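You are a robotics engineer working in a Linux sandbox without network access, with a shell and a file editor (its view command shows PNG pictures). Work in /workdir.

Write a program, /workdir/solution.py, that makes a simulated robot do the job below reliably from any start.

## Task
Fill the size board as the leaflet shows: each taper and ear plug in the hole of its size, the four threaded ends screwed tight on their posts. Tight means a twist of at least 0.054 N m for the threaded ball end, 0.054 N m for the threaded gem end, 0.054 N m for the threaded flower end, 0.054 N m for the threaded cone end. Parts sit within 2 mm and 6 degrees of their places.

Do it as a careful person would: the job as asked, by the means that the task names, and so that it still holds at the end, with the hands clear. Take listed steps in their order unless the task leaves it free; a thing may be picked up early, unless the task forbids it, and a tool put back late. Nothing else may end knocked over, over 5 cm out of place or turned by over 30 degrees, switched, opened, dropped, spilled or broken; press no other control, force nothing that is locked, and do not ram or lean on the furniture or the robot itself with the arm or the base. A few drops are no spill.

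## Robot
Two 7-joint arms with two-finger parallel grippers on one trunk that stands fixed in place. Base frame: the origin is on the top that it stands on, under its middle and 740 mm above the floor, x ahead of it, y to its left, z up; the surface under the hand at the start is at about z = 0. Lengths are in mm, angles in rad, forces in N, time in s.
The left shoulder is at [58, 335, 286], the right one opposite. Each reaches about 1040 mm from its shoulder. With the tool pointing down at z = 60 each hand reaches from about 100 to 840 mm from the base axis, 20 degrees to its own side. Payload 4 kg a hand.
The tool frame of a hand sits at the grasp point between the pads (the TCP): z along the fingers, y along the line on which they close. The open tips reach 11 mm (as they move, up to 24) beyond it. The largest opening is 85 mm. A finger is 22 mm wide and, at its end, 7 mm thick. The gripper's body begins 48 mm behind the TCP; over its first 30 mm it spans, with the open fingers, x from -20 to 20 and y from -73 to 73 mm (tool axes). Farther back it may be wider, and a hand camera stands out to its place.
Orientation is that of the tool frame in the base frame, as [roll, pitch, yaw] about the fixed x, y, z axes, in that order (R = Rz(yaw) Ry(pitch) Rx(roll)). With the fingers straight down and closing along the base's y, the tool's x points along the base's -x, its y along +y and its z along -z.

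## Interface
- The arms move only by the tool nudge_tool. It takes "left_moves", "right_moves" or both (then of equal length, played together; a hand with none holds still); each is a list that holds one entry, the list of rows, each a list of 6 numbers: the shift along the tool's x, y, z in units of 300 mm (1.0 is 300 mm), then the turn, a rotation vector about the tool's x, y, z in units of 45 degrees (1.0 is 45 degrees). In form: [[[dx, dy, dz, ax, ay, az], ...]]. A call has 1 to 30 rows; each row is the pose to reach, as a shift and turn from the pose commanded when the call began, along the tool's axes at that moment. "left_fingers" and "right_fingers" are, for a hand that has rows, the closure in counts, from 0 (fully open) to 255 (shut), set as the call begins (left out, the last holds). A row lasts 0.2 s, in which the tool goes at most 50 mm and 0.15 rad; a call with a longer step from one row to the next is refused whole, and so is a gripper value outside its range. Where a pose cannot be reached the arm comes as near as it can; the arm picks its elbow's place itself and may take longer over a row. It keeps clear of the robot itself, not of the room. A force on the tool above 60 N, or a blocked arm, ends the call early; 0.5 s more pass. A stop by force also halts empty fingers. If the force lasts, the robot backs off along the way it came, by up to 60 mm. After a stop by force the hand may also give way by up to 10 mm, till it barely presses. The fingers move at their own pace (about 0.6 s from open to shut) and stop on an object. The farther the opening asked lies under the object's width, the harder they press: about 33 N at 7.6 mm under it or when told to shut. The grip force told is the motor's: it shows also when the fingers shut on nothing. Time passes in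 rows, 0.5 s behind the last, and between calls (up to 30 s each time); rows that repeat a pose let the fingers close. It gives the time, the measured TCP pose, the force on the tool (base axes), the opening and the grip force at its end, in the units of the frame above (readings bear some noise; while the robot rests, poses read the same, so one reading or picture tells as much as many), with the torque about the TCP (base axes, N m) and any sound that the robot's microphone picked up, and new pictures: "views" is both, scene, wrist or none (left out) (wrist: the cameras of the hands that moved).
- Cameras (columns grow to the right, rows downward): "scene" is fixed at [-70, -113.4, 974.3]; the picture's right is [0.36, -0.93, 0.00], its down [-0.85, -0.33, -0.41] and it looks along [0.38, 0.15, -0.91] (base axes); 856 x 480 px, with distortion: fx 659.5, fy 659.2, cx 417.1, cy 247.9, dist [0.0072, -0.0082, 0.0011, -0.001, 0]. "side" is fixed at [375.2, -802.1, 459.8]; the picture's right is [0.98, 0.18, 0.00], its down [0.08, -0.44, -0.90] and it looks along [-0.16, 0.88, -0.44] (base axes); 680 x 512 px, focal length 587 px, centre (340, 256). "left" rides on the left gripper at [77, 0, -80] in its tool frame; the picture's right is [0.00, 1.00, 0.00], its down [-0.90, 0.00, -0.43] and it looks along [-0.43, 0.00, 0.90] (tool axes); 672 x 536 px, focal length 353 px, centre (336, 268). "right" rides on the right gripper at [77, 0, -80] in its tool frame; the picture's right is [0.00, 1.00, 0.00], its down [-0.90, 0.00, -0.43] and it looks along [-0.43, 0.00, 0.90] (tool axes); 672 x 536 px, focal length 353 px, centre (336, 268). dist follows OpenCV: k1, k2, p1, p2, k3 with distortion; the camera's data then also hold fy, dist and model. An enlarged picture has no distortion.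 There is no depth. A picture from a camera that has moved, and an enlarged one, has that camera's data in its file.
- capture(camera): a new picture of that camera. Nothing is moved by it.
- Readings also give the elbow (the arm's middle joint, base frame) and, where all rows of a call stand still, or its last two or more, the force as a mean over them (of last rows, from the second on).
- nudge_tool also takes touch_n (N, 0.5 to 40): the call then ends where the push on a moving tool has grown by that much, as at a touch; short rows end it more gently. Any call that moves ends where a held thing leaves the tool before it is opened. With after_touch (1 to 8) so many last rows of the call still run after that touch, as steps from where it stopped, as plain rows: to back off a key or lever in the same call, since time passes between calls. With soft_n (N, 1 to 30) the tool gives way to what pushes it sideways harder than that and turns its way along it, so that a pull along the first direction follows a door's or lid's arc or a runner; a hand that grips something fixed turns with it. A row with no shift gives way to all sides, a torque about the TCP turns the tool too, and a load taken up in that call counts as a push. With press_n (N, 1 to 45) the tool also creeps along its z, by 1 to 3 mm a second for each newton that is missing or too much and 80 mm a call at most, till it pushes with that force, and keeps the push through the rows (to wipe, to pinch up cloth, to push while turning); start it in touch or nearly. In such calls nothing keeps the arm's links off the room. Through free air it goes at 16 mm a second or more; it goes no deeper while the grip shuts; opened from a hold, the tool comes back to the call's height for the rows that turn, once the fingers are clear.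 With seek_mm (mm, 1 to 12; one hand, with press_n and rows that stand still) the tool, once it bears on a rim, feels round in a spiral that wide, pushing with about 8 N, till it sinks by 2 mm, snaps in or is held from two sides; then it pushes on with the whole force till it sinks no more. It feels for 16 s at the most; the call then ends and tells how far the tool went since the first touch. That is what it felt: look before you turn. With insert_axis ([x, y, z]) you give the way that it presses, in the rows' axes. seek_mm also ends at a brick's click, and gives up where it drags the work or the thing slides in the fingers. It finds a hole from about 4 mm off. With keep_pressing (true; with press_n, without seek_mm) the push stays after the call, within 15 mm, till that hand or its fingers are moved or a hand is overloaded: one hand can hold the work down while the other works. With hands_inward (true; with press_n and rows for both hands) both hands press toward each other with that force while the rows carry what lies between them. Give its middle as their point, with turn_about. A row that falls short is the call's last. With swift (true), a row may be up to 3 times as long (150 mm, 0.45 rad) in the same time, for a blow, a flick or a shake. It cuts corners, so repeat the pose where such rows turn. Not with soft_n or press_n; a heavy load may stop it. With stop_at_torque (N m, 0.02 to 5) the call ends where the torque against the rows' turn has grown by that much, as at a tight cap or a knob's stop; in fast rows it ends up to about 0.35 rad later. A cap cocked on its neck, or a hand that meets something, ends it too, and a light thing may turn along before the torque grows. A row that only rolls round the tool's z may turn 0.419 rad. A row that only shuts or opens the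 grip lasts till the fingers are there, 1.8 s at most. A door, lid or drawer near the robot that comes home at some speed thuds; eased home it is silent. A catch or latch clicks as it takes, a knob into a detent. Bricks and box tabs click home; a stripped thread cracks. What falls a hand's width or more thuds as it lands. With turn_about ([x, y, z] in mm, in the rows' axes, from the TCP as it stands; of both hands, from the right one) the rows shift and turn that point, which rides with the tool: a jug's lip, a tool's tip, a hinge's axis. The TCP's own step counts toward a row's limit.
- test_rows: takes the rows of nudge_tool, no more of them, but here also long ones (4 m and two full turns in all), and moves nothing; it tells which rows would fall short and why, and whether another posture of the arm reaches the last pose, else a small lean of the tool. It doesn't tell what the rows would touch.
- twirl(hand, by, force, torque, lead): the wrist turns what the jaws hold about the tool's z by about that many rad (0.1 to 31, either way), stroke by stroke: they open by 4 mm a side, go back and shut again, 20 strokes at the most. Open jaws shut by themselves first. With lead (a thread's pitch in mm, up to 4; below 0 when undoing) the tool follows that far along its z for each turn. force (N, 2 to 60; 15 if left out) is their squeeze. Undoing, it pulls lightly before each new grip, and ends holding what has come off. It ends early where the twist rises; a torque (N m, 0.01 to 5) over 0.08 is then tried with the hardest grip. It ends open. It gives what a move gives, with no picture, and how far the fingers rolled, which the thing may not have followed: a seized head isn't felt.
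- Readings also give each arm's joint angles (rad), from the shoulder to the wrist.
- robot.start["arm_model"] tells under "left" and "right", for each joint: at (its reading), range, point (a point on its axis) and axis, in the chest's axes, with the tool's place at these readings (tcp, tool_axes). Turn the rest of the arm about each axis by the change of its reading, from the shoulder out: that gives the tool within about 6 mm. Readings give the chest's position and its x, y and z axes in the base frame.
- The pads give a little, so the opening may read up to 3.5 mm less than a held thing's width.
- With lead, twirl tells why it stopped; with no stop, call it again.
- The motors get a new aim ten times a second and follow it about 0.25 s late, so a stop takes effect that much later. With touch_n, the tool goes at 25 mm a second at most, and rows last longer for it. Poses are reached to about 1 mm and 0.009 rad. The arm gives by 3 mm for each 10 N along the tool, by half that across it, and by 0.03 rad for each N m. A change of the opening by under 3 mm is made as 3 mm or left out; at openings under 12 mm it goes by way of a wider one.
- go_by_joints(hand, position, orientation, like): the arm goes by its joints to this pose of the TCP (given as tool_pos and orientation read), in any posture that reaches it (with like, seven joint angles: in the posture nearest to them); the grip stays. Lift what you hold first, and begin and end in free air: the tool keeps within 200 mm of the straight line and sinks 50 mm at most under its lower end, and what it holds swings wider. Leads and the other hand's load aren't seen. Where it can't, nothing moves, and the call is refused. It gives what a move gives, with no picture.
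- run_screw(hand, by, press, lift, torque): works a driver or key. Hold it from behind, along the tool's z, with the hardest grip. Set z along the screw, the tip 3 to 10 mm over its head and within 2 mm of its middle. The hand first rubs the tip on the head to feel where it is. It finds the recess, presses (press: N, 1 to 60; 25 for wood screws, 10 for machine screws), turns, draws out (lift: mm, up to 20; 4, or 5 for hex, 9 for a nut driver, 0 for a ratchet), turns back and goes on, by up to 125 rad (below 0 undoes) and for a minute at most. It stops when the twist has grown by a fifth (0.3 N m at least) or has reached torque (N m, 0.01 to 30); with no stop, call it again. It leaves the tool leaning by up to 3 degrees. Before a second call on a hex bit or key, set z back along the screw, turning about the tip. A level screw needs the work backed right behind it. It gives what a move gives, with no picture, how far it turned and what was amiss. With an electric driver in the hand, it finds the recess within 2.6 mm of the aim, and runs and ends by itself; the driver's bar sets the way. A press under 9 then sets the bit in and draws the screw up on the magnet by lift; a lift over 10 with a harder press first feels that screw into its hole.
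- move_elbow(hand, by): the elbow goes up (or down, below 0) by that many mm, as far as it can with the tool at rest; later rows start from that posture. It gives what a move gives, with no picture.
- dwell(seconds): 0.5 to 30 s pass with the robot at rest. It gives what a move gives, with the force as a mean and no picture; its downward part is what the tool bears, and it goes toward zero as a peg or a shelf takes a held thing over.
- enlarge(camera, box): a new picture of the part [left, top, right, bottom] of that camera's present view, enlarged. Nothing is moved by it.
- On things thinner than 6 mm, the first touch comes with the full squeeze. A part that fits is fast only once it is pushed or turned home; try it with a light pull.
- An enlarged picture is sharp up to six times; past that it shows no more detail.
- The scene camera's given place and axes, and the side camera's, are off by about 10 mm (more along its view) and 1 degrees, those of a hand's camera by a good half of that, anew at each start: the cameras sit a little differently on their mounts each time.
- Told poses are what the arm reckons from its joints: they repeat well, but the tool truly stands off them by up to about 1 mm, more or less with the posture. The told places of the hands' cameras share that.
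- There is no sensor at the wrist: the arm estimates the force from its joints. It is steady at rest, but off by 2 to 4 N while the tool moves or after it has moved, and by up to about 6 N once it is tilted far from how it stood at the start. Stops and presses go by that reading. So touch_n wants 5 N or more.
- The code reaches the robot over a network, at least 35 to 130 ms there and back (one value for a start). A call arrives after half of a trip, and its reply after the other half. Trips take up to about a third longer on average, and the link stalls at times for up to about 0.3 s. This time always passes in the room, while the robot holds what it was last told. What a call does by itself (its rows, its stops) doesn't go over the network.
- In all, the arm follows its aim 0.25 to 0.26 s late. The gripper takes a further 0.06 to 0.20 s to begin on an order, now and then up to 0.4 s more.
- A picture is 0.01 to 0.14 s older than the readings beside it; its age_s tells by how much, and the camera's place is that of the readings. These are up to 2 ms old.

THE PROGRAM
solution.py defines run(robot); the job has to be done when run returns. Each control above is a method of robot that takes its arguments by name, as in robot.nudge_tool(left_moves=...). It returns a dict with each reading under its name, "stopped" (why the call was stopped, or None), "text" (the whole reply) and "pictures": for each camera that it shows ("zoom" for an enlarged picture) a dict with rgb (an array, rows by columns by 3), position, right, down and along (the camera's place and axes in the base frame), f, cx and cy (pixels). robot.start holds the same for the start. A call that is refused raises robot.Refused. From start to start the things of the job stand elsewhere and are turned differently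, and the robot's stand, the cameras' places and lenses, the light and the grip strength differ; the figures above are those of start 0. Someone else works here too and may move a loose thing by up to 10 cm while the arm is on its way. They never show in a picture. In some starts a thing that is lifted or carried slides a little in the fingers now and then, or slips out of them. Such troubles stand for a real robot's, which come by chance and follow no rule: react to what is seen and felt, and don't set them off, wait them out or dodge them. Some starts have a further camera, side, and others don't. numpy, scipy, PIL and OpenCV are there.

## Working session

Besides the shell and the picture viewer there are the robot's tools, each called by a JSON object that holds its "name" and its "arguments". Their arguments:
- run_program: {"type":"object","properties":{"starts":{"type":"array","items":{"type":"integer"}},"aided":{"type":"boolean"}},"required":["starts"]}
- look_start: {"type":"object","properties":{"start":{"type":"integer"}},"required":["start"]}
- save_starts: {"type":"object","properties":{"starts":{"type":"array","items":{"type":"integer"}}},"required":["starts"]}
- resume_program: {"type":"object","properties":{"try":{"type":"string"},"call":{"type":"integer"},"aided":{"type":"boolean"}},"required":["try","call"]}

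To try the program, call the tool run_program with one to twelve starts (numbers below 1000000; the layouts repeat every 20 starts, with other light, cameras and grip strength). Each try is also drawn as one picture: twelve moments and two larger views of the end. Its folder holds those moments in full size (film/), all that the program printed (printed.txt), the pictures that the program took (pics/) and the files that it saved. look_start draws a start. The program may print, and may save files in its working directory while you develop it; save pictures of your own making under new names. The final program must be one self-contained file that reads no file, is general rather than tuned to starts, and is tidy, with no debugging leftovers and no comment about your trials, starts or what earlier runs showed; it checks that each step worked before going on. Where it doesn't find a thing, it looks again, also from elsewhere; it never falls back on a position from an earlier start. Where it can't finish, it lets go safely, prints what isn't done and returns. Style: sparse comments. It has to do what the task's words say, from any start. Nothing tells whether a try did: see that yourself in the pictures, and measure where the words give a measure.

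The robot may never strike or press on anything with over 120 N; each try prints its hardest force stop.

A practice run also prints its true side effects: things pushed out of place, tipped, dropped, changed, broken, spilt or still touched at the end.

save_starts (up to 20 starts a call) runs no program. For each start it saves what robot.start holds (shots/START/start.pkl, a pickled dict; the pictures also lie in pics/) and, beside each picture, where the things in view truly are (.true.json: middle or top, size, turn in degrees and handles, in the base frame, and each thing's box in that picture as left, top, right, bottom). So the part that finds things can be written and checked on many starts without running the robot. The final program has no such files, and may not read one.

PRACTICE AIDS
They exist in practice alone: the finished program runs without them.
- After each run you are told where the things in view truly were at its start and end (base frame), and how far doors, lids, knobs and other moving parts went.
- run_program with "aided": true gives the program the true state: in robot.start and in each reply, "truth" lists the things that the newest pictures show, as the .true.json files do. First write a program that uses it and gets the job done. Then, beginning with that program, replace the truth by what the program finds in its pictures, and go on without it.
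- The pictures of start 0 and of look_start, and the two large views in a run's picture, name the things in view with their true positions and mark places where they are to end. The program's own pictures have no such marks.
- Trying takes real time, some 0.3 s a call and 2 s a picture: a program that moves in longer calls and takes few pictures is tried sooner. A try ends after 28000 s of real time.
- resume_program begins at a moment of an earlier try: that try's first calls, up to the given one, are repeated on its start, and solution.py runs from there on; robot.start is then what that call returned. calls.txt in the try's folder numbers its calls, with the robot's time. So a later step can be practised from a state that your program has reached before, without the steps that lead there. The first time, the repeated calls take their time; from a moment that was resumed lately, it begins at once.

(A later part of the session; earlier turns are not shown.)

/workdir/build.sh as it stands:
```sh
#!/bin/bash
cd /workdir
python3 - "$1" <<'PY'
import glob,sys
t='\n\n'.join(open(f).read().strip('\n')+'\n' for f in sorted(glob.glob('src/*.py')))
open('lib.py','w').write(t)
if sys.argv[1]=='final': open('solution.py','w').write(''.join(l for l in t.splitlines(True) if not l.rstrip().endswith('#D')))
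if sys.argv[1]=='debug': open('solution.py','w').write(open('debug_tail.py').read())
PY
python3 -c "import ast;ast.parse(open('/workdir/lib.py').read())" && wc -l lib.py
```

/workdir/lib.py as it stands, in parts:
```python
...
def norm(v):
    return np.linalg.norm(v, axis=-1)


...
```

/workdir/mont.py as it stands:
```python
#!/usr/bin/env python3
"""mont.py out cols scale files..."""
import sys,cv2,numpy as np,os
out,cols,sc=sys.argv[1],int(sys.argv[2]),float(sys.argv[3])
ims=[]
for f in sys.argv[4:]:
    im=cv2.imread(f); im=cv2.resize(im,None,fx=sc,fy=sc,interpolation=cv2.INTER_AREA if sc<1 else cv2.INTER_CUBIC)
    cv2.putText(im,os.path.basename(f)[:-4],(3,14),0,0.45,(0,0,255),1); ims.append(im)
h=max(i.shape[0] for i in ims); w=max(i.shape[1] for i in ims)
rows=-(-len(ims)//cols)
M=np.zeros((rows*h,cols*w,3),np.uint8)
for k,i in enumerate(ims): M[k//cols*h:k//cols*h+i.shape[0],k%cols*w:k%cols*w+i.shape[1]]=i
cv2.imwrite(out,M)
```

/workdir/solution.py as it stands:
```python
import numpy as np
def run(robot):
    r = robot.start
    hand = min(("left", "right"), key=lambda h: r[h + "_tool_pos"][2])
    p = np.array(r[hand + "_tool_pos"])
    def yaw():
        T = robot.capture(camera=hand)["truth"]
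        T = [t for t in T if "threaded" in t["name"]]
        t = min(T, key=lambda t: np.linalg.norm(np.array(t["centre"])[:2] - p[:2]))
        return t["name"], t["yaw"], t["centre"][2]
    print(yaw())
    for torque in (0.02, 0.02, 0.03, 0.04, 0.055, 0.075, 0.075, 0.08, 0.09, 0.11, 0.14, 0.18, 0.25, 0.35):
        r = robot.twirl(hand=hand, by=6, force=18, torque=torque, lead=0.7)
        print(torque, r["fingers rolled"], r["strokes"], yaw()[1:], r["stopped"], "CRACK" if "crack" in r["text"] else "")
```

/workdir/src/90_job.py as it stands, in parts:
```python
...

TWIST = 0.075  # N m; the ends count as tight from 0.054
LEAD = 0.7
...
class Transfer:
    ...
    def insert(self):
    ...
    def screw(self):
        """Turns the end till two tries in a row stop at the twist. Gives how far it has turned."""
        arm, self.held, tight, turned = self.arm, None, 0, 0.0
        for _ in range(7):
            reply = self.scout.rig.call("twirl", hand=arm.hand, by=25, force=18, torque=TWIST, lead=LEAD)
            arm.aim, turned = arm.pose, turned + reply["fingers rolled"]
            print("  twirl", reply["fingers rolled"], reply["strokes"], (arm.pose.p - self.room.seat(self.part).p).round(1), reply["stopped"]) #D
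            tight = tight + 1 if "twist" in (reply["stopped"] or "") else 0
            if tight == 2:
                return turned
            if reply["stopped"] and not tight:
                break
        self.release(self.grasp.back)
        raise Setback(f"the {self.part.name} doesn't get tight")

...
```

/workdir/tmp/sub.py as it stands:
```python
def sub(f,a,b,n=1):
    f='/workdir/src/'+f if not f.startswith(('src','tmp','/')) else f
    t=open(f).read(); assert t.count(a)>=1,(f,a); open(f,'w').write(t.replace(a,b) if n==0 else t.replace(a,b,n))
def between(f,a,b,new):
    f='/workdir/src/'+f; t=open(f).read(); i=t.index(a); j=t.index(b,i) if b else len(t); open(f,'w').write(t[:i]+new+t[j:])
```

{"name": "resume_program", "arguments": {"try": "016_start16", "call": 653, "aided": true}}

```text
start 16: the program ran to its end; ended at 1533 s after 29 calls; force stops 0; side effects: none; picture: runs/018_start16/film.png
truly, at the start (base frame, mm): stretching taper middle [284.0, 354.0, 37.0], turned -77.0 degrees; stone ear plug middle [133.0, -8.0, 10.0], turned -134.0 degrees; stretching taper middle [326.0, 386.0, 38.0], turned -77.0 degrees; stone ear plug middle [269.0, -139.0, 19.0], turned 89.0 degrees; stretching taper middle [294.0, 310.0, 40.0], turned -77.0 degrees; stone ear plug middle [196.0, -251.0, 10.0], turned -7.0 degrees; stretching taper middle [346.0, 299.0, 41.0], turned -77.0 degrees; stone ear plug middle [123.0, 30.0, 10.0], turned 82.0 degrees; stretching taper middle [155.0, 266.0, 39.0], turned 58.0 degrees; stone ear plug middle [427.0, -224.0, 10.0], turned -140.0 degrees; threaded ball end middle [45.0, -219.0, 7.0], turned 87.0 degrees; threaded gem end middle [420.0, -98.0, 8.0], turned -87.0 degrees; threaded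 flower end middle [205.0, -80.0, 16.0], turned 12.0 degrees; threaded cone end middle [128.0, 214.0, 6.0], turned -174.0 degrees; pompom keyring middle [599.0, -210.0, 309.0], turned -94.0 degrees; suede tassel middle [599.0, 450.0, 305.0], turned -86.0 degrees
truly, at the end (base frame, mm): stretching taper middle [307.0, 204.0, 47.0], turned -138.0 degrees; stone ear plug middle [259.0, 204.0, 24.0], turned -78.0 degrees; stretching taper middle [307.0, 162.0, 48.0], turned -85.0 degrees; stone ear plug middle [259.0, 162.0, 24.0], turned -130.0 degrees; stretching taper middle [306.0, 120.0, 50.0], turned -129.0 degrees; stone ear plug middle [259.0, 120.0, 24.0], turned 50.0 degrees; stretching taper middle [306.0, 78.0, 51.0], turned -149.0 degrees; stone ear plug middle [259.0, 78.0, 24.0], turned -131.0 degrees; stretching taper middle [306.0, 36.0, 53.0], turned 17.0 degrees; stone ear plug middle [259.0, 36.0, 24.0], turned -52.0 degrees; threaded ball end middle [200.0, 195.0, 37.0], turned 131.0 degrees; threaded gem end middle [420.0, -98.0, 8.0], turned -87.0 degrees; threaded flower end middle [205.0, -80.0, 16.0], turned 12.0 degrees; threaded cone end middle [128.0, 214.0, 6.0], turned -174.0 degrees; size board middle [255.0, 120.0, 14.0], turned -90.0 degrees; taper rack middle [312.0, 337.0, 8.0], turned -77.0 degrees
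('threaded ball end', -4.0, 38.0)
0.02 1.466 2 (-115.0, 38.0) the twist at the wrist rose to the torque asked for 
0.02 0.209 2 (-134.0, 37.0) the twist at the wrist rose to the torque asked for 
0.03 1.274 3 (145.0, 37.0) the twist at the wrist rose to the torque asked for 
0.04 0.0 2 (142.0, 37.0) the twist at the wrist rose to the torque asked for 
0.055 0.017 2 (135.0, 37.0) the twist at the wrist rose to the torque asked for 
0.075 0.035 2 (133.0, 37.0) the twist at the wrist rose to the torque asked for 
0.075 0.035 2 (132.0, 37.0) the twist at the wrist rose to the torque asked for 
0.08 0.017 2 (133.0, 37.0) the twist at the wrist rose to the torque asked for 
0.09 0.035 2 (133.0, 37.0) the twist at the wrist rose to the torque asked for 
0.11 0.035 2 (132.0, 37.0) the twist at the wrist rose to the torque asked for 
0.14 0.035 2 (131.0, 37.0) the twist at the wrist rose to the torque asked for 
0.18 3.002 5 (131.0, 37.0) the twist at the wrist rose to the torque asked for 
0.25 6.004 5 (131.0, 37.0) None 
0.35 3.142 4 (131.0, 37.0) it turns too hard, or the strokes slip, at about 0.29 N m
```

```bash
cd /workdir && sed -i 's/for torque in (.*):/for torque in (0.04, 0.055, 0.075, 0.11, 0.11, 0.14, 0.18, 0.22):/' solution.py && grep "for torque" solution.py
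```

```text
    for torque in (0.04, 0.055, 0.075, 0.11, 0.11, 0.14, 0.18, 0.22):
```

{"name": "resume_program", "arguments": {"try": "016_start16", "call": 731, "aided": true}}

```text
start 16: the program ran to its end; ended at 1703 s after 17 calls; force stops 0; side effects: none; picture: runs/019_start16/film.png
truly, at the start (base frame, mm): stretching taper middle [284.0, 354.0, 37.0], turned -77.0 degrees; stone ear plug middle [133.0, -8.0, 10.0], turned -134.0 degrees; stretching taper middle [326.0, 386.0, 38.0], turned -77.0 degrees; stone ear plug middle [269.0, -139.0, 19.0], turned 89.0 degrees; stretching taper middle [294.0, 310.0, 40.0], turned -77.0 degrees; stone ear plug middle [196.0, -251.0, 10.0], turned -7.0 degrees; stretching taper middle [346.0, 299.0, 41.0], turned -77.0 degrees; stone ear plug middle [123.0, 30.0, 10.0], turned 82.0 degrees; stretching taper middle [155.0, 266.0, 39.0], turned 58.0 degrees; stone ear plug middle [427.0, -224.0, 10.0], turned -140.0 degrees; threaded ball end middle [45.0, -219.0, 7.0], turned 87.0 degrees; threaded gem end middle [420.0, -98.0, 8.0], turned -87.0 degrees; threaded flower end middle [205.0, -80.0, 16.0], turned 12.0 degrees; threaded cone end middle [128.0, 214.0, 6.0], turned -174.0 degrees; pompom keyring middle [599.0, -210.0, 309.0], turned -94.0 degrees; suede tassel middle [599.0, 450.0, 305.0], turned -86.0 degrees
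truly, at the end (base frame, mm): stretching taper middle [306.0, 204.0, 47.0], turned -137.0 degrees; stone ear plug middle [259.0, 204.0, 24.0], turned -78.0 degrees; stretching taper middle [306.0, 162.0, 48.0], turned -85.0 degrees; stone ear plug middle [259.0, 162.0, 24.0], turned -130.0 degrees; stretching taper middle [306.0, 120.0, 50.0], turned -129.0 degrees; stone ear plug middle [259.0, 120.0, 24.0], turned 50.0 degrees; stretching taper middle [306.0, 78.0, 51.0], turned -149.0 degrees; stone ear plug middle [259.0, 78.0, 24.0], turned -131.0 degrees; stretching taper middle [306.0, 36.0, 53.0], turned 17.0 degrees; stone ear plug middle [259.0, 36.0, 24.0], turned -52.0 degrees; threaded ball end middle [200.0, 195.0, 37.0], turned 132.0 degrees; threaded gem end middle [200.0, 145.0, 34.0], turned -25.0 degrees; threaded flower end middle [199.0, 96.0, 33.0], turned 29.0 degrees; threaded cone end middle [128.0, 214.0, 6.0], turned -174.0 degrees; size board middle [255.0, 120.0, 14.0], turned -90.0 degrees; felt jewellery pad middle [255.0, -96.0, 5.0], turned -96.0 degrees
('threaded flower end', -130.0, 34.0)
0.04 3.334 4 (38.0, 33.0) the twist at the wrist rose to the torque asked for 
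0.055 0.035 2 (35.0, 33.0) the twist at the wrist rose to the torque asked for 
0.075 0.035 2 (31.0, 33.0) the twist at the wrist rose to the torque asked for 
0.11 0.035 2 (29.0, 33.0) the twist at the wrist rose to the torque asked for 
0.11 0.0 2 (29.0, 33.0) the twist at the wrist rose to the torque asked for 
0.14 0.035 2 (29.0, 33.0) the twist at the wrist rose to the torque asked for 
0.18 0.017 2 (29.0, 33.0) the twist at the wrist rose to the torque asked for 
0.22 2.862 5 (29.0, 33.0) the twist at the wrist rose to the torque asked for
```

{"name": "resume_program", "arguments": {"try": "016_start16", "call": 692, "aided": true}}

```text
start 16: the program ran to its end; ended at 1555 s after 17 calls; force stops 0; side effects: none; picture: runs/020_start16/film.png
truly, at the start (base frame, mm): stretching taper middle [284.0, 354.0, 37.0], turned -77.0 degrees; stone ear plug middle [133.0, -8.0, 10.0], turned -134.0 degrees; stretching taper middle [326.0, 386.0, 38.0], turned -77.0 degrees; stone ear plug middle [269.0, -139.0, 19.0], turned 89.0 degrees; stretching taper middle [294.0, 310.0, 40.0], turned -77.0 degrees; stone ear plug middle [196.0, -251.0, 10.0], turned -7.0 degrees; stretching taper middle [346.0, 299.0, 41.0], turned -77.0 degrees; stone ear plug middle [123.0, 30.0, 10.0], turned 82.0 degrees; stretching taper middle [155.0, 266.0, 39.0], turned 58.0 degrees; stone ear plug middle [427.0, -224.0, 10.0], turned -140.0 degrees; threaded ball end middle [45.0, -219.0, 7.0], turned 87.0 degrees; threaded gem end middle [420.0, -98.0, 8.0], turned -87.0 degrees; threaded flower end middle [205.0, -80.0, 16.0], turned 12.0 degrees; threaded cone end middle [128.0, 214.0, 6.0], turned -174.0 degrees; pompom keyring middle [599.0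, -210.0, 309.0], turned -94.0 degrees; suede tassel middle [599.0, 450.0, 305.0], turned -86.0 degrees
truly, at the end (base frame, mm): stretching taper middle [306.0, 204.0, 47.0], turned -137.0 degrees; stone ear plug middle [259.0, 204.0, 24.0], turned -78.0 degrees; stretching taper middle [306.0, 162.0, 48.0], turned -85.0 degrees; stone ear plug middle [259.0, 162.0, 24.0], turned -129.0 degrees; stretching taper middle [306.0, 120.0, 50.0], turned -129.0 degrees; stone ear plug middle [259.0, 120.0, 24.0], turned 50.0 degrees; stretching taper middle [306.0, 78.0, 51.0], turned -149.0 degrees; stone ear plug middle [259.0, 78.0, 24.0], turned -130.0 degrees; stretching taper middle [306.0, 36.0, 53.0], turned 17.0 degrees; stone ear plug middle [259.0, 36.0, 24.0], turned -52.0 degrees; threaded ball end middle [200.0, 195.0, 37.0], turned 132.0 degrees; threaded gem end middle [200.0, 145.0, 34.0], turned -28.0 degrees; threaded flower end middle [205.0, -80.0, 16.0], turned 12.0 degrees; threaded cone end middle [128.0, 214.0, 6.0], turned -174.0 degrees; size board middle [255.0, 120.0, 14.0], turned -90.0 degrees; taper rack middle [312.0, 337.0, 8.0], turned -77.0 degrees
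('threaded gem end', 143.0, 34.0)
0.04 2.426 4 (-10.0, 34.0) the twist at the wrist rose to the torque asked for 
0.055 0.209 2 (-10.0, 34.0) the twist at the wrist rose to the torque asked for 
0.075 0.035 2 (-21.0, 34.0) the twist at the wrist rose to the torque asked for 
0.11 0.035 2 (-27.0, 34.0) the twist at the wrist rose to the torque asked for 
0.11 0.017 2 (-28.0, 34.0) the twist at the wrist rose to the torque asked for 
0.14 0.017 2 (-28.0, 34.0) the twist at the wrist rose to the torque asked for 
0.18 0.035 2 (-28.0, 34.0) the twist at the wrist rose to the torque asked for 
0.22 2.845 5 (-28.0, 34.0) the twist at the wrist rose to the torque asked for
```

```bash
cd /workdir && python3 - <<'E'
import sys; sys.path.insert(0,'tmp')
from sub import *
sub('90_job.py','TWIST = 0.075','TWIST = 0.11')
sub('90_job.py','''tight = tight + 1 if "twist" in (reply["stopped"] or "") else 0''','''tight = tight + 1 if any(word in (reply["stopped"] or "") for word in ("twist", "too hard")) else 0''')
E
./build.sh debug; cat > tmp/pics_at.py <<'E'
import sys,glob,os,json
d,t0,t1=sys.argv[1],float(sys.argv[2]),float(sys.argv[3])
calls=[l.split() for l in open(d+'/calls.txt')]
ns=[int(c[0]) for c in calls if c[3] in('capture','enlarge') and t0<=float(c[1])<=t1]
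fs=sorted(glob.glob(d+'/pics/*.png'),key=lambda f:int(f.split('/')[-1].split('_')[0]))
out=[f for f in fs if int(f.split('/')[-1].split('_')[0]) in ns]
print(ns,out)
os.system(f'python3 mont.py tmp/o.png {sys.argv[4] if len(sys.argv)>4 else 3} {sys.argv[5] if len(sys.argv)>5 else 0.6} '+' '.join(out))
E
grep -B22 "doesn't sit right" runs/016_start15/log.txt | cut -c1-170 | grep -v "^ "; python3 tmp/pics_at.py runs/016_start15 700 726
```

```text
1953 lib.py
707.5 go_by_joints right {} [196.0, 34.1, 190.8] [-3.14, 0.007, -2.653] F [-0.1, 0.8, -1.9] w 14.0 
709.5 go_by_joints right {} [309.9, 154.4, 133.9] [3.141, -0.005, 3.14] F [-0.4, 0.2, -1.3] w 14.0 
710.5 dwell right {'seconds': 0.5} [309.8, 154.2, 134.2] [3.14, -0.005, 3.14] F [-0.3, 0.2, -1.3] w 14.0 
711.8 nudge_tool right {} [308.8, 153.6, 129.5] [3.138, 0.018, 3.14] F [0.3, -0.2, -0.8] w 14.0 
715.1 nudge_tool right {'touch_n': 12} [308.4, 153.8, 65.8] [3.138, 0.016, 3.14] F [1.2, -0.6, -1.3] w 14.0 
716.2 dwell right {'seconds': 0.5} [308.4, 153.9, 66.1] [3.138, 0.016, 3.14] F [1.2, -0.6, -1.3] w 14.0 
717.5 nudge_tool right {'touch_n': 12} [309.2, 153.6, 58.0] [3.14, 0.007, 3.14] F [1.7, 0.1, -1.4] w 14.0 
719.7 nudge_tool right {'touch_n': 6} [309.0, 153.5, 46.4] [3.14, 0.009, 3.14] F [0.6, -0.2, -0.5] w 12.0 
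721.5 nudge_tool right {'press_n': 8} [309.3, 154.1, 44.2] [3.14, 0.005, 3.14] F [-0.7, -2.8, 7.6] w 12.0 
723.5 nudge_tool right {'right_fingers': 186} [309.2, 154.0, 44.2] [3.14, 0.007, 3.14] F [0.2, -0.7, -1.6] w 22.3 
724.8 nudge_tool right {} [308.9, 153.5, 73.8] [3.14, 0.009, 3.14] F [1.6, 1.6, -3.4] w 22.3 
725.9 dwell right {'seconds': 0.5} [308.9, 153.5, 73.6] [3.14, 0.007, 3.14] F [1.6, 1.5, -3.4] w 22.3 
SETBACK the 12 mm ear plug doesn't sit right
[327, 331, 332, 336, 337, 344] []Traceback (most recent call last):
  File "/workdir/mont.py", line 9, in <module>
    h=max(i.shape[0] for i in ims); w=max(i.shape[1] for i in ims)
ValueError: max() iterable argument is empty
```

```bash
cd /workdir && ls runs/016_start15/pics | grep png | sed -n 1,12p | tr '\n' ' '; head -22 runs/016_start15/calls.txt | tr '\n' ';'; ls runs/016_start15/pics | grep -c png;  grep -c -E "capture|enlarge" runs/016_start15/calls.txt; cat $(ls runs/016_start15/pics/*.json | head -1)
```

```text
000_left.png 000_right.png 000_scene.png 000_side.png 005_left.png 006_right.png 012_left.png 016_left.png 020_left.png 023_left.png 028_left.png 036_right.png 1 16.4 s go_by_joints;2 18.6 s go_by_joints;3 19.7 s dwell;4 19.8 s capture;5 19.9 s capture;6 38.5 s go_by_joints;7 50.0 s go_by_joints;8 51.0 s dwell;9 51.1 s capture;10 60.9 s go_by_joints;11 61.9 s dwell;12 62.0 s capture;13 67.1 s go_by_joints;14 68.2 s dwell;15 68.3 s capture;16 71.0 s go_by_joints;17 72.1 s dwell;18 72.2 s capture;19 79.2 s go_by_joints;20 80.3 s dwell;21 80.4 s capture;22 83.1 s go_by_joints;208
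204
{"position": [355.3, 455.3, 377.6], "right": [-0.0, 1.0, -0.0013], "down": [0.9024, 0.0007, 0.431], "along": [0.431, -0.0012, -0.9024], "f": 352.7, "cx": 336.0, "cy": 268.0, "age_s": 0.043}
```

```bash
cd /workdir && cat > tmp/pics_at.py <<'E'
import sys,glob,os,json
d,t0,t1=sys.argv[1],float(sys.argv[2]),float(sys.argv[3])
calls=[l.split() for l in open(d+'/calls.txt')]
ts=[float(c[1]) for c in calls if c[3] in('capture','enlarge')]
fs=sorted(glob.glob(d+'/pics/*.png'),key=lambda f:int(f.split('/')[-1].split('_')[0]))[-len(ts):]
out=[f for f,t in zip(fs,ts) if t0<=t<=t1]
print([t for t in ts if t0<=t<=t1])
os.system(f'python3 mont.py tmp/o.png {sys.argv[4] if len(sys.argv)>4 else 3} {sys.argv[5] if len(sys.argv)>5 else 0.6} '+' '.join(out))
E
python3 tmp/pics_at.py runs/016_start15 710 727
```

```text
[710.6, 710.8, 716.2, 716.4, 726.0, 726.1]
```

View /workdir/tmp/o.png

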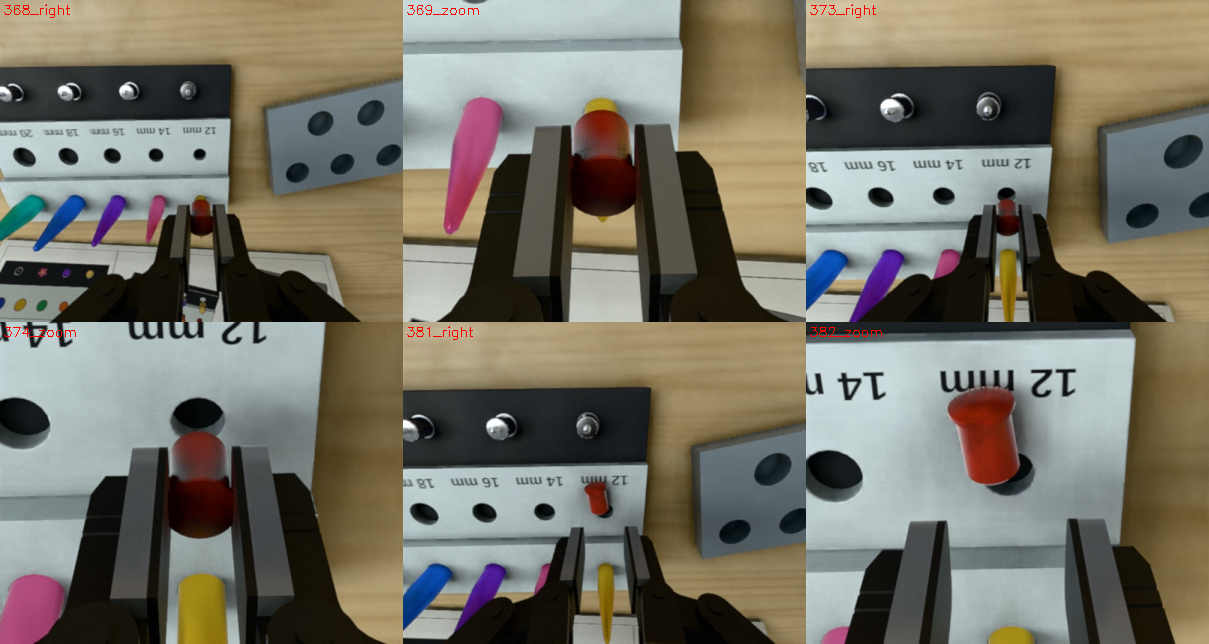

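```bash
cd /workdir && cat > tmp/stats.py <<'E'
import sys,glob,re,numpy as np
np.set_printoptions(precision=1,suppress=True,linewidth=170)
def vec(l,k=0): return np.array(re.findall(r'\[([^\]]*)\]',l)[k].replace(',',' ').split(),float)
T={}; C={}
for d in sorted(sum([glob.glob(f'/workdir/runs/{a}_start*') for a in sys.argv[1:]],[])):
    name=''; s=d.split('start')[1]; last={}
    for l in open(d+'/trace.txt'):
        w=l.split()
        if not w: continue
        if w[0]=='PART': name=' '.join(w[1:-1]); t=w[-1]; fam='taper' if 'taper' in name else 'plug' if 'plug' in name else 'end'
        if w[0]=='plan': goal=w[2]
        if w[0]=='grip': last['w']=float(w[1])
        if w[0]=='held':
            v=vec(l,1); r=vec(l,2); wd=float(w[-1])
            if np.linalg.norm(v)>2.2 or abs(r[1])>7 or abs(wd-last['w'])>.8: print(s,t,name,goal,l.strip(),'was',last['w'])
            last['w']=wd
        if w[0] in('touch','press','seek'): T.setdefault((fam,w[0]),[]).append(vec(l))
        if w[0]=='check': C.setdefault(' '.join(w[1:-2]),[]).append((float(w[-2]),float(w[-1])-float(w[-2])))
        if w[0]=='down' and abs(vec(l)[2])>2: print(s,t,name,goal,l.strip())
for k,v in sorted(T.items()): v=np.array(v); print(k,len(v),'xy',np.percentile(np.linalg.norm(v[:,:2],axis=1),[50,90,100]),'z',np.percentile(v[:,2],[0,10,50,90,100]))
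for k,v in sorted(C.items()): v=np.array(v); print(k,len(v),'min',np.sort(v[:,0])[:2].tolist(),'gap',np.sort(v[:,1])[-2:].round(2).tolist())
E
python3 tmp/stats.py 016; for d in runs/016*; do awk '/^PART/{p=($0~/cone/)} p' $d/trace.txt | grep -E "seen|plan|SETB" | awk '{if($1=="seen") printf "[%s %s]", $3, $(NF-1); else if($1=="plan") printf " %s/%s ", $3,$5; else printf " SETBACK "}'; echo; done
```

```text
10 394 16 mm taper board down [0.6 0.1 5.2] [ 0.9 -0.2  0.1]
10 537 18 mm taper board held [0.46, 0.52] [ 6.8 -0.  -0.1] [ 0.1  2.  -0. ] w 15.6 was 17.5
10 537 18 mm taper board held [0.46, 0.43] [-3.7 -0.   0.2] [-0.1 -3.7  0. ] w 15.1 was 14.9
10 1868 threaded cone end standing down [ 0.7 -0.1 -2.3] [-1.   0.5  1.1]
11 892 threaded ball end standing held [0.55, 0.55] [ 1.9 -0.2  1.1] [-0.   8.9 -0. ] w 14.5 was 14.5
11 2011 threaded cone end standing down [-0.1 -0.1 -2.1] [ 1.7  2.3 -0.3]
15 1149 threaded ball end standing held [0.0, 0.54] [ 3.5 -0.1 -0.2] [ 0.  -0.1 -0.1] w 14.5 was 14.5
15 1149 threaded ball end standing down [-0.4 -0.1 -3.1] [-1.9  1.4  4.8]
16 998 threaded ball end lying held [0.52, 0.59] [ 2.6 -0.7 -0.6] [-0.   2.5 -0.1] w 14.7 was 14.7
('end', 'press') 24 xy [0.4 0.7 1.2] z [0.1 1.8 2.2 2.5 2.7]
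('end', 'touch') 24 xy [0.4 0.6 1.2] z [0.5 2.1 2.3 2.6 4.6]
('plug', 'press') 31 xy [0.4 0.7 1.3] z [-4.  -0.1  0.3  0.5  0.6]
('plug', 'touch') 31 xy [0.3 0.5 0.8] z [-1.8  0.1  0.4  4.7  5.6]
('taper', 'press') 31 xy [0.4 0.8 1.5] z [-0.6 -0.4  0.1  0.4 14.2]
('taper', 'seek') 1 xy [2.4 2.4 2.4] z [2.7 2.7 2.7 2.7 2.7]
('taper', 'touch') 31 xy [0.3 0.6 1. ] z [-0.6 -0.4  0.1  0.6 17.6]
12 mm ear plug 13 min [0.1, 0.81] gap [0.0, 0.53]
12 mm taper 12 min [0.82, 0.82] gap [0.0, 0.0]
14 mm ear plug 12 min [0.88, 0.88] gap [0.0, 0.0]
14 mm taper 12 min [0.52, 0.54] gap [0.03, 0.04]
16 mm ear plug 12 min [0.87, 0.88] gap [0.0, 0.0]
16 mm taper 12 min [0.82, 0.83] gap [0.0, 0.0]
18 mm ear plug 12 min [0.87, 0.88] gap [0.0, 0.0]
18 mm taper 13 min [0.37, 0.52] gap [0.07, 0.08]
20 mm ear plug 12 min [0.87, 0.89] gap [0.0, 0.0]
20 mm taper 12 min [0.65, 0.73] gap [0.05, 0.09]
[0.72 115] standing/60 [0.92 0] board/0 
[0.64 87] standing/37 [0.93 0] board/0  SETBACK  SETBACK [0.77 114] standing/64 [0.93 0] board/0 
[0.68 115] standing/60 [0.93 0] board/0 
[0.65 89] standing/54  SETBACK [0.64 89] standing/54  SETBACK [0.78 114] standing/69 [0.92 0] board/0 
[0.7 114] standing/59 [0.93 0] board/0 
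[0.73 115] standing/60 [0.92 0] board/0 
```

```bash
cd /workdir; wc -l src/*.py; cat build.sh
```

```text
  119 src/10_base.py
  327 src/20_arm.py
  110 src/30_parts.py
  150 src/40_view.py
   97 src/50_board.py
  193 src/55_room.py
  253 src/60_find.py
  226 src/70_plan.py
  159 src/80_scout.py
  301 src/90_job.py
 1935 total
#!/bin/bash
cd /workdir
python3 - "$1" <<'PY'
import glob,sys
t='\n\n'.join(open(f).read().strip('\n')+'\n' for f in sorted(glob.glob('src/*.py')))
open('lib.py','w').write(t)
if sys.argv[1]=='final': open('solution.py','w').write(''.join(l for l in t.splitlines(True) if not l.rstrip().endswith('#D')))
if sys.argv[1]=='debug': open('solution.py','w').write(open('debug_tail.py').read())
PY
python3 -c "import ast;ast.parse(open('/workdir/lib.py').read())" && wc -l lib.py
```

```bash
cd /workdir; cat src/90_job.py
```

```text
# ---------------------------------------------------------------- the job

TWIST = 0.11  # N m; the ends count as tight from 0.054
LEAD = 0.7


def aligned(axis, goal):
    """The least turn that brings one direction to another."""
    return from_rotvec(unit(np.cross(axis, goal)) * angle_between(axis, goal))


def shows_at_seat(view, part, room):
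    """Whether the part is seen at its seat, and about as well as anywhere near it."""
    seat = room.seat(part)
    sight = PartSight(view, part, seat.apply(part.middle))
    there, near = (sight.search(seat, room.floor(seat.p), reach)[0] for reach in (1.5, 8))
    print("  check", part.name, round(there, 2), round(near, 2)) #D
    dump("seat", view, part, room.board) #D
    return there > max(CREDIBLE, near - 0.15)


class Transfer:
    """One part's way in one hand, from the approach to the release."""

    def __init__(self, scout, part):
        self.scout, self.room, self.part = scout, scout.room, part
        self.plan = Planner(self.room, scout.arms, part).plan()
        self.arm, self.grasp = self.plan.pick.arm, self.plan.grasp
        self.held = None  # the part in the tool's frame
        print("  plan", self.arm.hand, self.grasp.goal, "angle", round(angle_between(-self.grasp.hold.axis, EZ) / DEG), "pitch", round(self.grasp.pitch / DEG), "open", round(self.plan.opening), "cost", round(self.plan.cost, 1), self.plan.put.pose.p.round()) #D

    def run(self):
        try:
            seated = self.room.at_seat(self.part) and self.grasp.goal == "board"
            self.grip()
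            if not seated:
                self.lift()
            if self.grasp.goal != "board":
                return self.put_down(self.plan.put)
            if not seated:
                self.insert()
            self.push_home()
        except Setback:
            self.give_up()
            raise

    @property
    def foot(self):
        return (self.arm.pose @ self.held).p

    def holding(self):
        least = 4 if self.grasp.goal == "aside" else 2 * self.part.pieces[0][-1, 1] - 3.5
        return least < self.arm.width < self.grasp.width + 2.5

    def slide(self, pose, **options):
        stopped = self.arm.slide(pose, **options)
        if stopped:
            raise Setback(stopped)

    def aim_at_part(self):
        """Looks at the part from where the approach begins, and gives that pose anew."""
        part = self.part
        sight = PartSight(self.arm.look(part.centre, part.height + 55), part, part.centre)
        match = sight.match(part.pose, part.floor, 8)
        score, pose, _ = fit_part([sight], match.pose, part.floor, [5, 5, 0.02, 0.05, 0.05, 2])
        print("  near", round(score, 2), (pose.p - part.pose.p).round(1)) #D
        if score < CREDIBLE or norm(pose.p - part.pose.p) > 6:
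            dump("near", sight.view, part, part.pose) #D
            raise Setback(f"the {part.name} isn't where it was")
        start = self.plan.pick.pose.shifted(pose.apply(part.middle) - part.centre)
        if part.lies:
            start = pose @ part.pose.inverse() @ self.plan.pick.pose
        part.pose = pose
        return start

    def grip(self):
        arm, part = self.arm, self.part
        part.tries += 1
        part.failures.append((self.grasp.goal, self.plan.pick.pose.R))
        arm.fingers(self.plan.opening)
        self.scout.go(self.plan.pick)
        start = self.aim_at_part()
        goal = start.shifted(self.grasp.back * start.axis)
        self.slide(start.shifted(5 * start.axis))
        arm.slide(goal, touch_n=10)
        if norm(arm.pose.p - goal.p) < 2.5:
            arm.fingers(max(self.grasp.width - 22, 0))
        print("  grip", arm.width, round(self.grasp.width, 1), (arm.pose.p - goal.p).round(1)) #D
        if not self.holding():
            arm.fingers(self.plan.opening)
            arm.slide(start)
            raise Setback(f"the fingers didn't get hold of the {part.name}")
        self.held, part.pose = arm.pose.inverse() @ part.pose, None
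        if self.grasp.goal != "aside":
            self.held = self.centred(self.held)
        spheres = part.spheres()
        arm.load = np.c_[self.held.apply(spheres[:, :3]), spheres[:, 3] + 2]

    def centred(self, held):
        """The nearest pose in the tool's frame that lies square between the fingers."""
        frame = aligned(held.axis, unit(held.axis * [1, 0, 1])) @ held.R
        return Pose(held.apply(self.part.middle) * [1, 0, 1] - frame @ self.part.middle, frame)

    def lift(self):
        arm = self.arm
        self.slide(arm.aim.shifted((max(self.part.floor - self.foot[2], 0) + 4) * EZ))
        self.slide(arm.aim.shifted(-30 * arm.aim.axis))
        self.measure_held()
        self.part.failures.clear()

    def measure_held(self):
        """Sees how the part sits in the fingers. Gives how far it has moved in them."""
        arm, part, before = self.arm, self.part, self.held
        if not self.holding():
            raise Setback(f"the {part.name} slipped out")
        if self.grasp.goal == "aside":
            return 0.0
        pose = arm.pose @ self.centred(before)
        centre = pose.apply(part.middle)
        view = arm.look(centre, part.height + 45)
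        sight = PartSight(view, part, centre, held=True)
        slid = (arm.pose.inverse() @ sight.match(pose, -FAR, 7, arm.pose.axis).pose)
        fits = [fit_part([sight], guess, -FAR, [2, 0.1, 0.1, 0.3, 3, 0.3], arm.pose.R)
                for guess in (pose, arm.pose @ self.centred(slid))]
        score, fitted, _ = fits[int(fits[1].score > fits[0].score + 0.05)]
        new = arm.pose.inverse() @ fitted #D
        print("  held", [round(float(f.score), 2) for f in fits], (new.p - self.held.p).round(1), (to_rotvec(new.R @ self.held.R.T) / DEG).round(1), "w", arm.width) #D
        if score < 0.5 or norm(new.p - self.held.p) > 2: dump("held", view, part, pose) #D
        if score > CREDIBLE:
            self.held = arm.pose.inverse() @ fitted
        return norm(self.held.p - before.p)

    def placed(self, foot, axis=EZ):
        """The tool's pose that brings the held part's foot there, with this axis."""
        frame = aligned(self.arm.aim.R @ self.held.axis, axis) @ self.arm.aim.R
        return Pose(foot - frame @ self.held.p, frame)

    def lower(self, goal):
        """Moves toward the goal till something is felt."""
        self.arm.slide(goal, step=2.0, touch_n=6)

    def release(self, back):
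        arm = self.arm
        arm.fingers(release_width(self.grasp))
        self.held, arm.load = None, arm.load[:0]
        self.slide(arm.aim.shifted(-back * arm.aim.axis))

    def put_down(self, put):
        arm, part = self.arm, self.part
        self.scout.go(put)
        self.measure_held()
        planned = put.pose.shifted(-30 * EZ) @ self.grasp.hold.inverse()
        self.slide(self.placed(planned.p + 6 * EZ, planned.axis), touch_n=12)
        self.lower(arm.aim.shifted(-11 * EZ))
        print("  down", (self.foot - planned.p).round(1), arm.read("contact_force")) #D
        arm.slide(arm.pose.shifted(0.7 * EZ))
        heading = np.arctan2(planned.axis[1], planned.axis[0])
        tilt = 0 if self.grasp.goal == "standing" else abs(self.grasp.pitch)
        part.pose, part.floor = part.resting(planned.apply(part.middle) * [1, 1, 0], tilt, heading), 0
        self.release(self.grasp.back)

    def over_seat(self, height):
        return self.placed(self.room.board.apply(np.r_[self.part.seat[:2], height]))

    def sight_board(self, slack):
        return self.scout.sight_board(self.arm.look(), slack, self.part.solids(self.arm.pose @ self.held))

    def check_hold(self):
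        if self.measure_held() > 2.5:
            raise Setback(f"the {self.part.name} slid in the fingers")

    def insert(self):
        arm, part = self.arm, self.part
        self.scout.go(self.plan.put)
        if not self.sight_board(15):
            self.scout.find_board(arm)
            self.scout.go(Planner(self.room, [arm], part).put(arm, self.grasp))
            if not self.sight_board(15):
                raise Setback("the board isn't found")
        self.check_hold()
        self.slide(self.over_seat(HOVER - 5))
        self.slide(self.over_seat(part.rim + 12), touch_n=12)
        self.sight_board(3)
        self.check_hold()
        self.slide(self.over_seat(part.rim + 4), touch_n=12)
        self.lower(self.over_seat(part.seat[2] - 2))
        print("  touch", (self.foot - self.room.seat(part).p).round(1), arm.read("contact_force")) #D

    def push_home(self):
        arm, part, seat = self.arm, self.part, self.room.seat(self.part)
        inside = part.rim - 2.5 if part.family == "end" else part.seat[2] + 2
        arm.press(8, rows=6)
        print("  press", (self.foot - seat.p).round(1), arm.read("contact_force")) #D
        if self.foot[2] > inside:
            arm.press(8, seek_mm=3)
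            print("  seek", (self.foot - seat.p).round(1), self.scout.rig.reading["stopped"]) #D
        if not self.holding():
            raise Setback(f"the {part.name} slipped out")
        if self.foot[2] > inside or norm((self.foot - seat.p)[:2]) > 4:
            raise Setback(f"the {part.name} doesn't go in")
        part.pose, part.floor = seat, float(self.room.floor(seat.p))
        threaded = part.family == "end" and self.screw() > 4 * np.pi
        self.release(self.grasp.back)
        self.scout.sight_board(arm.look(), 4)
        if not (threaded or shows_at_seat(arm.look(part.centre, part.height + 55), part, self.room)):
            raise Setback(f"the {part.name} doesn't sit right")
        part.pose, part.done = self.room.seat(part), True

    def screw(self):
        """Turns the end till two tries in a row stop at the twist. Gives how far it has turned."""
        arm, self.held, tight, turned = self.arm, None, 0, 0.0
        for _ in range(7):
            reply = self.scout.rig.call("twirl", hand=arm.hand, by=25, force=18, torque=TWIST, lead=LEAD)
            arm.aim, turned = arm.pose, turned + reply["fingers rolled"]
            print("  twirl", reply["fingers rolled"], reply["strokes"], (arm.pose.p - self.room.seat(self.part).p).round(1), reply["stopped"]) #D
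            tight = tight + 1 if any(word in (reply["stopped"] or "") for word in ("twist", "too hard")) else 0
            if tight == 2:
                return turned
            if reply["stopped"] and not tight:
                break
        self.release(self.grasp.back)
        raise Setback(f"the {self.part.name} doesn't get tight")

    def give_up(self):
        """Leaves the part on the table, if it is still in the hand, and the hand in free air."""
        arm, part = self.arm, self.part
        if self.held is None:
            return
        below = self.foot * [1, 1, 0]
        arm.slide(arm.pose.shifted(max(HOVER - self.foot[2], 0) * EZ))
        if self.holding():
            self.grasp = self.grasp._replace(goal="standing" if self.grasp.goal == "board" else self.grasp.goal)
            with contextlib.suppress(Setback):
                return self.put_down(Planner(self.room, self.scout.arms, part).put(arm, self.grasp))
        if self.held is not None and self.holding():
            self.lower(arm.pose.shifted(-self.foot[2] * EZ))
        if part.pose is None:
            part.pose = part.resting(below, 0, 0)
        self.release(10)


class Job(Scout):
    def prepare(self):
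        for step in (self.find_room, *(functools.partial(self.calibrate, arm) for arm in self.arms), self.survey):
            for attempt in range(4):
                try:
                    step()
                    break
                except Setback as error:
                    print("SETBACK", error) #D
                    if attempt == 3:
                        raise

    def fit(self, part):
        """Tries to get one part to its seat. Gives what stood in the way, if it didn't."""
        setbacks = []
        for _ in range(20):
            print("PART", part.name, round(self.rig.reading["clock"])) #D
            try:
                if part.pose is not None and self.inspect(part):
                    Transfer(self, part).run()
                else:
                    self.survey()
                    raise Setback("it isn't found" if part.pose is None else "it was elsewhere")
            except Setback as error:
                print("SETBACK", error) #D
                setbacks.append(str(error))
            if part.done:
                return None
            if setbacks and setbacks.count(setbacks[-1]) > (1 if part.pose is None else 4):
                break
        return setbacks[-1] if setbacks else "it doesn't come to stand"

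    def check(self):
        """Looks over the board; a taper or plug that shows at its seat in no view counts as not done."""
        doubtful, room = [part for part in self.room.parts if part.done and part.family != "end"], self.room
        for bearing in (0, 45, -45, 180):
            if doubtful:
                view = self.show(room.board.apply([0, 0, 30]), 300, slant=30, bearing=bearing).look(room.board.p, 300)
                self.sight_board(view, 6)
                doubtful = [part for part in doubtful if not shows_at_seat(view, part, room)]
        for part in doubtful:
            part.done = False


def run(robot):
    job, reasons = Job(robot), {}
    try:
        job.prepare()
        for _ in range(3):
            reasons = {part: job.fit(part) for part in job.room.pending()}
            job.check()
            if not job.room.pending():
                break
    except Setback as error:
        print(f"Stopped: {error}.")
    for arm in job.arms:
        with contextlib.suppress(Setback):
            job.park(arm)
    for part in job.room.pending():
        print(f"Not done: the {part.name} ({reasons.get(part) or 'not seen at its place'}).")
```

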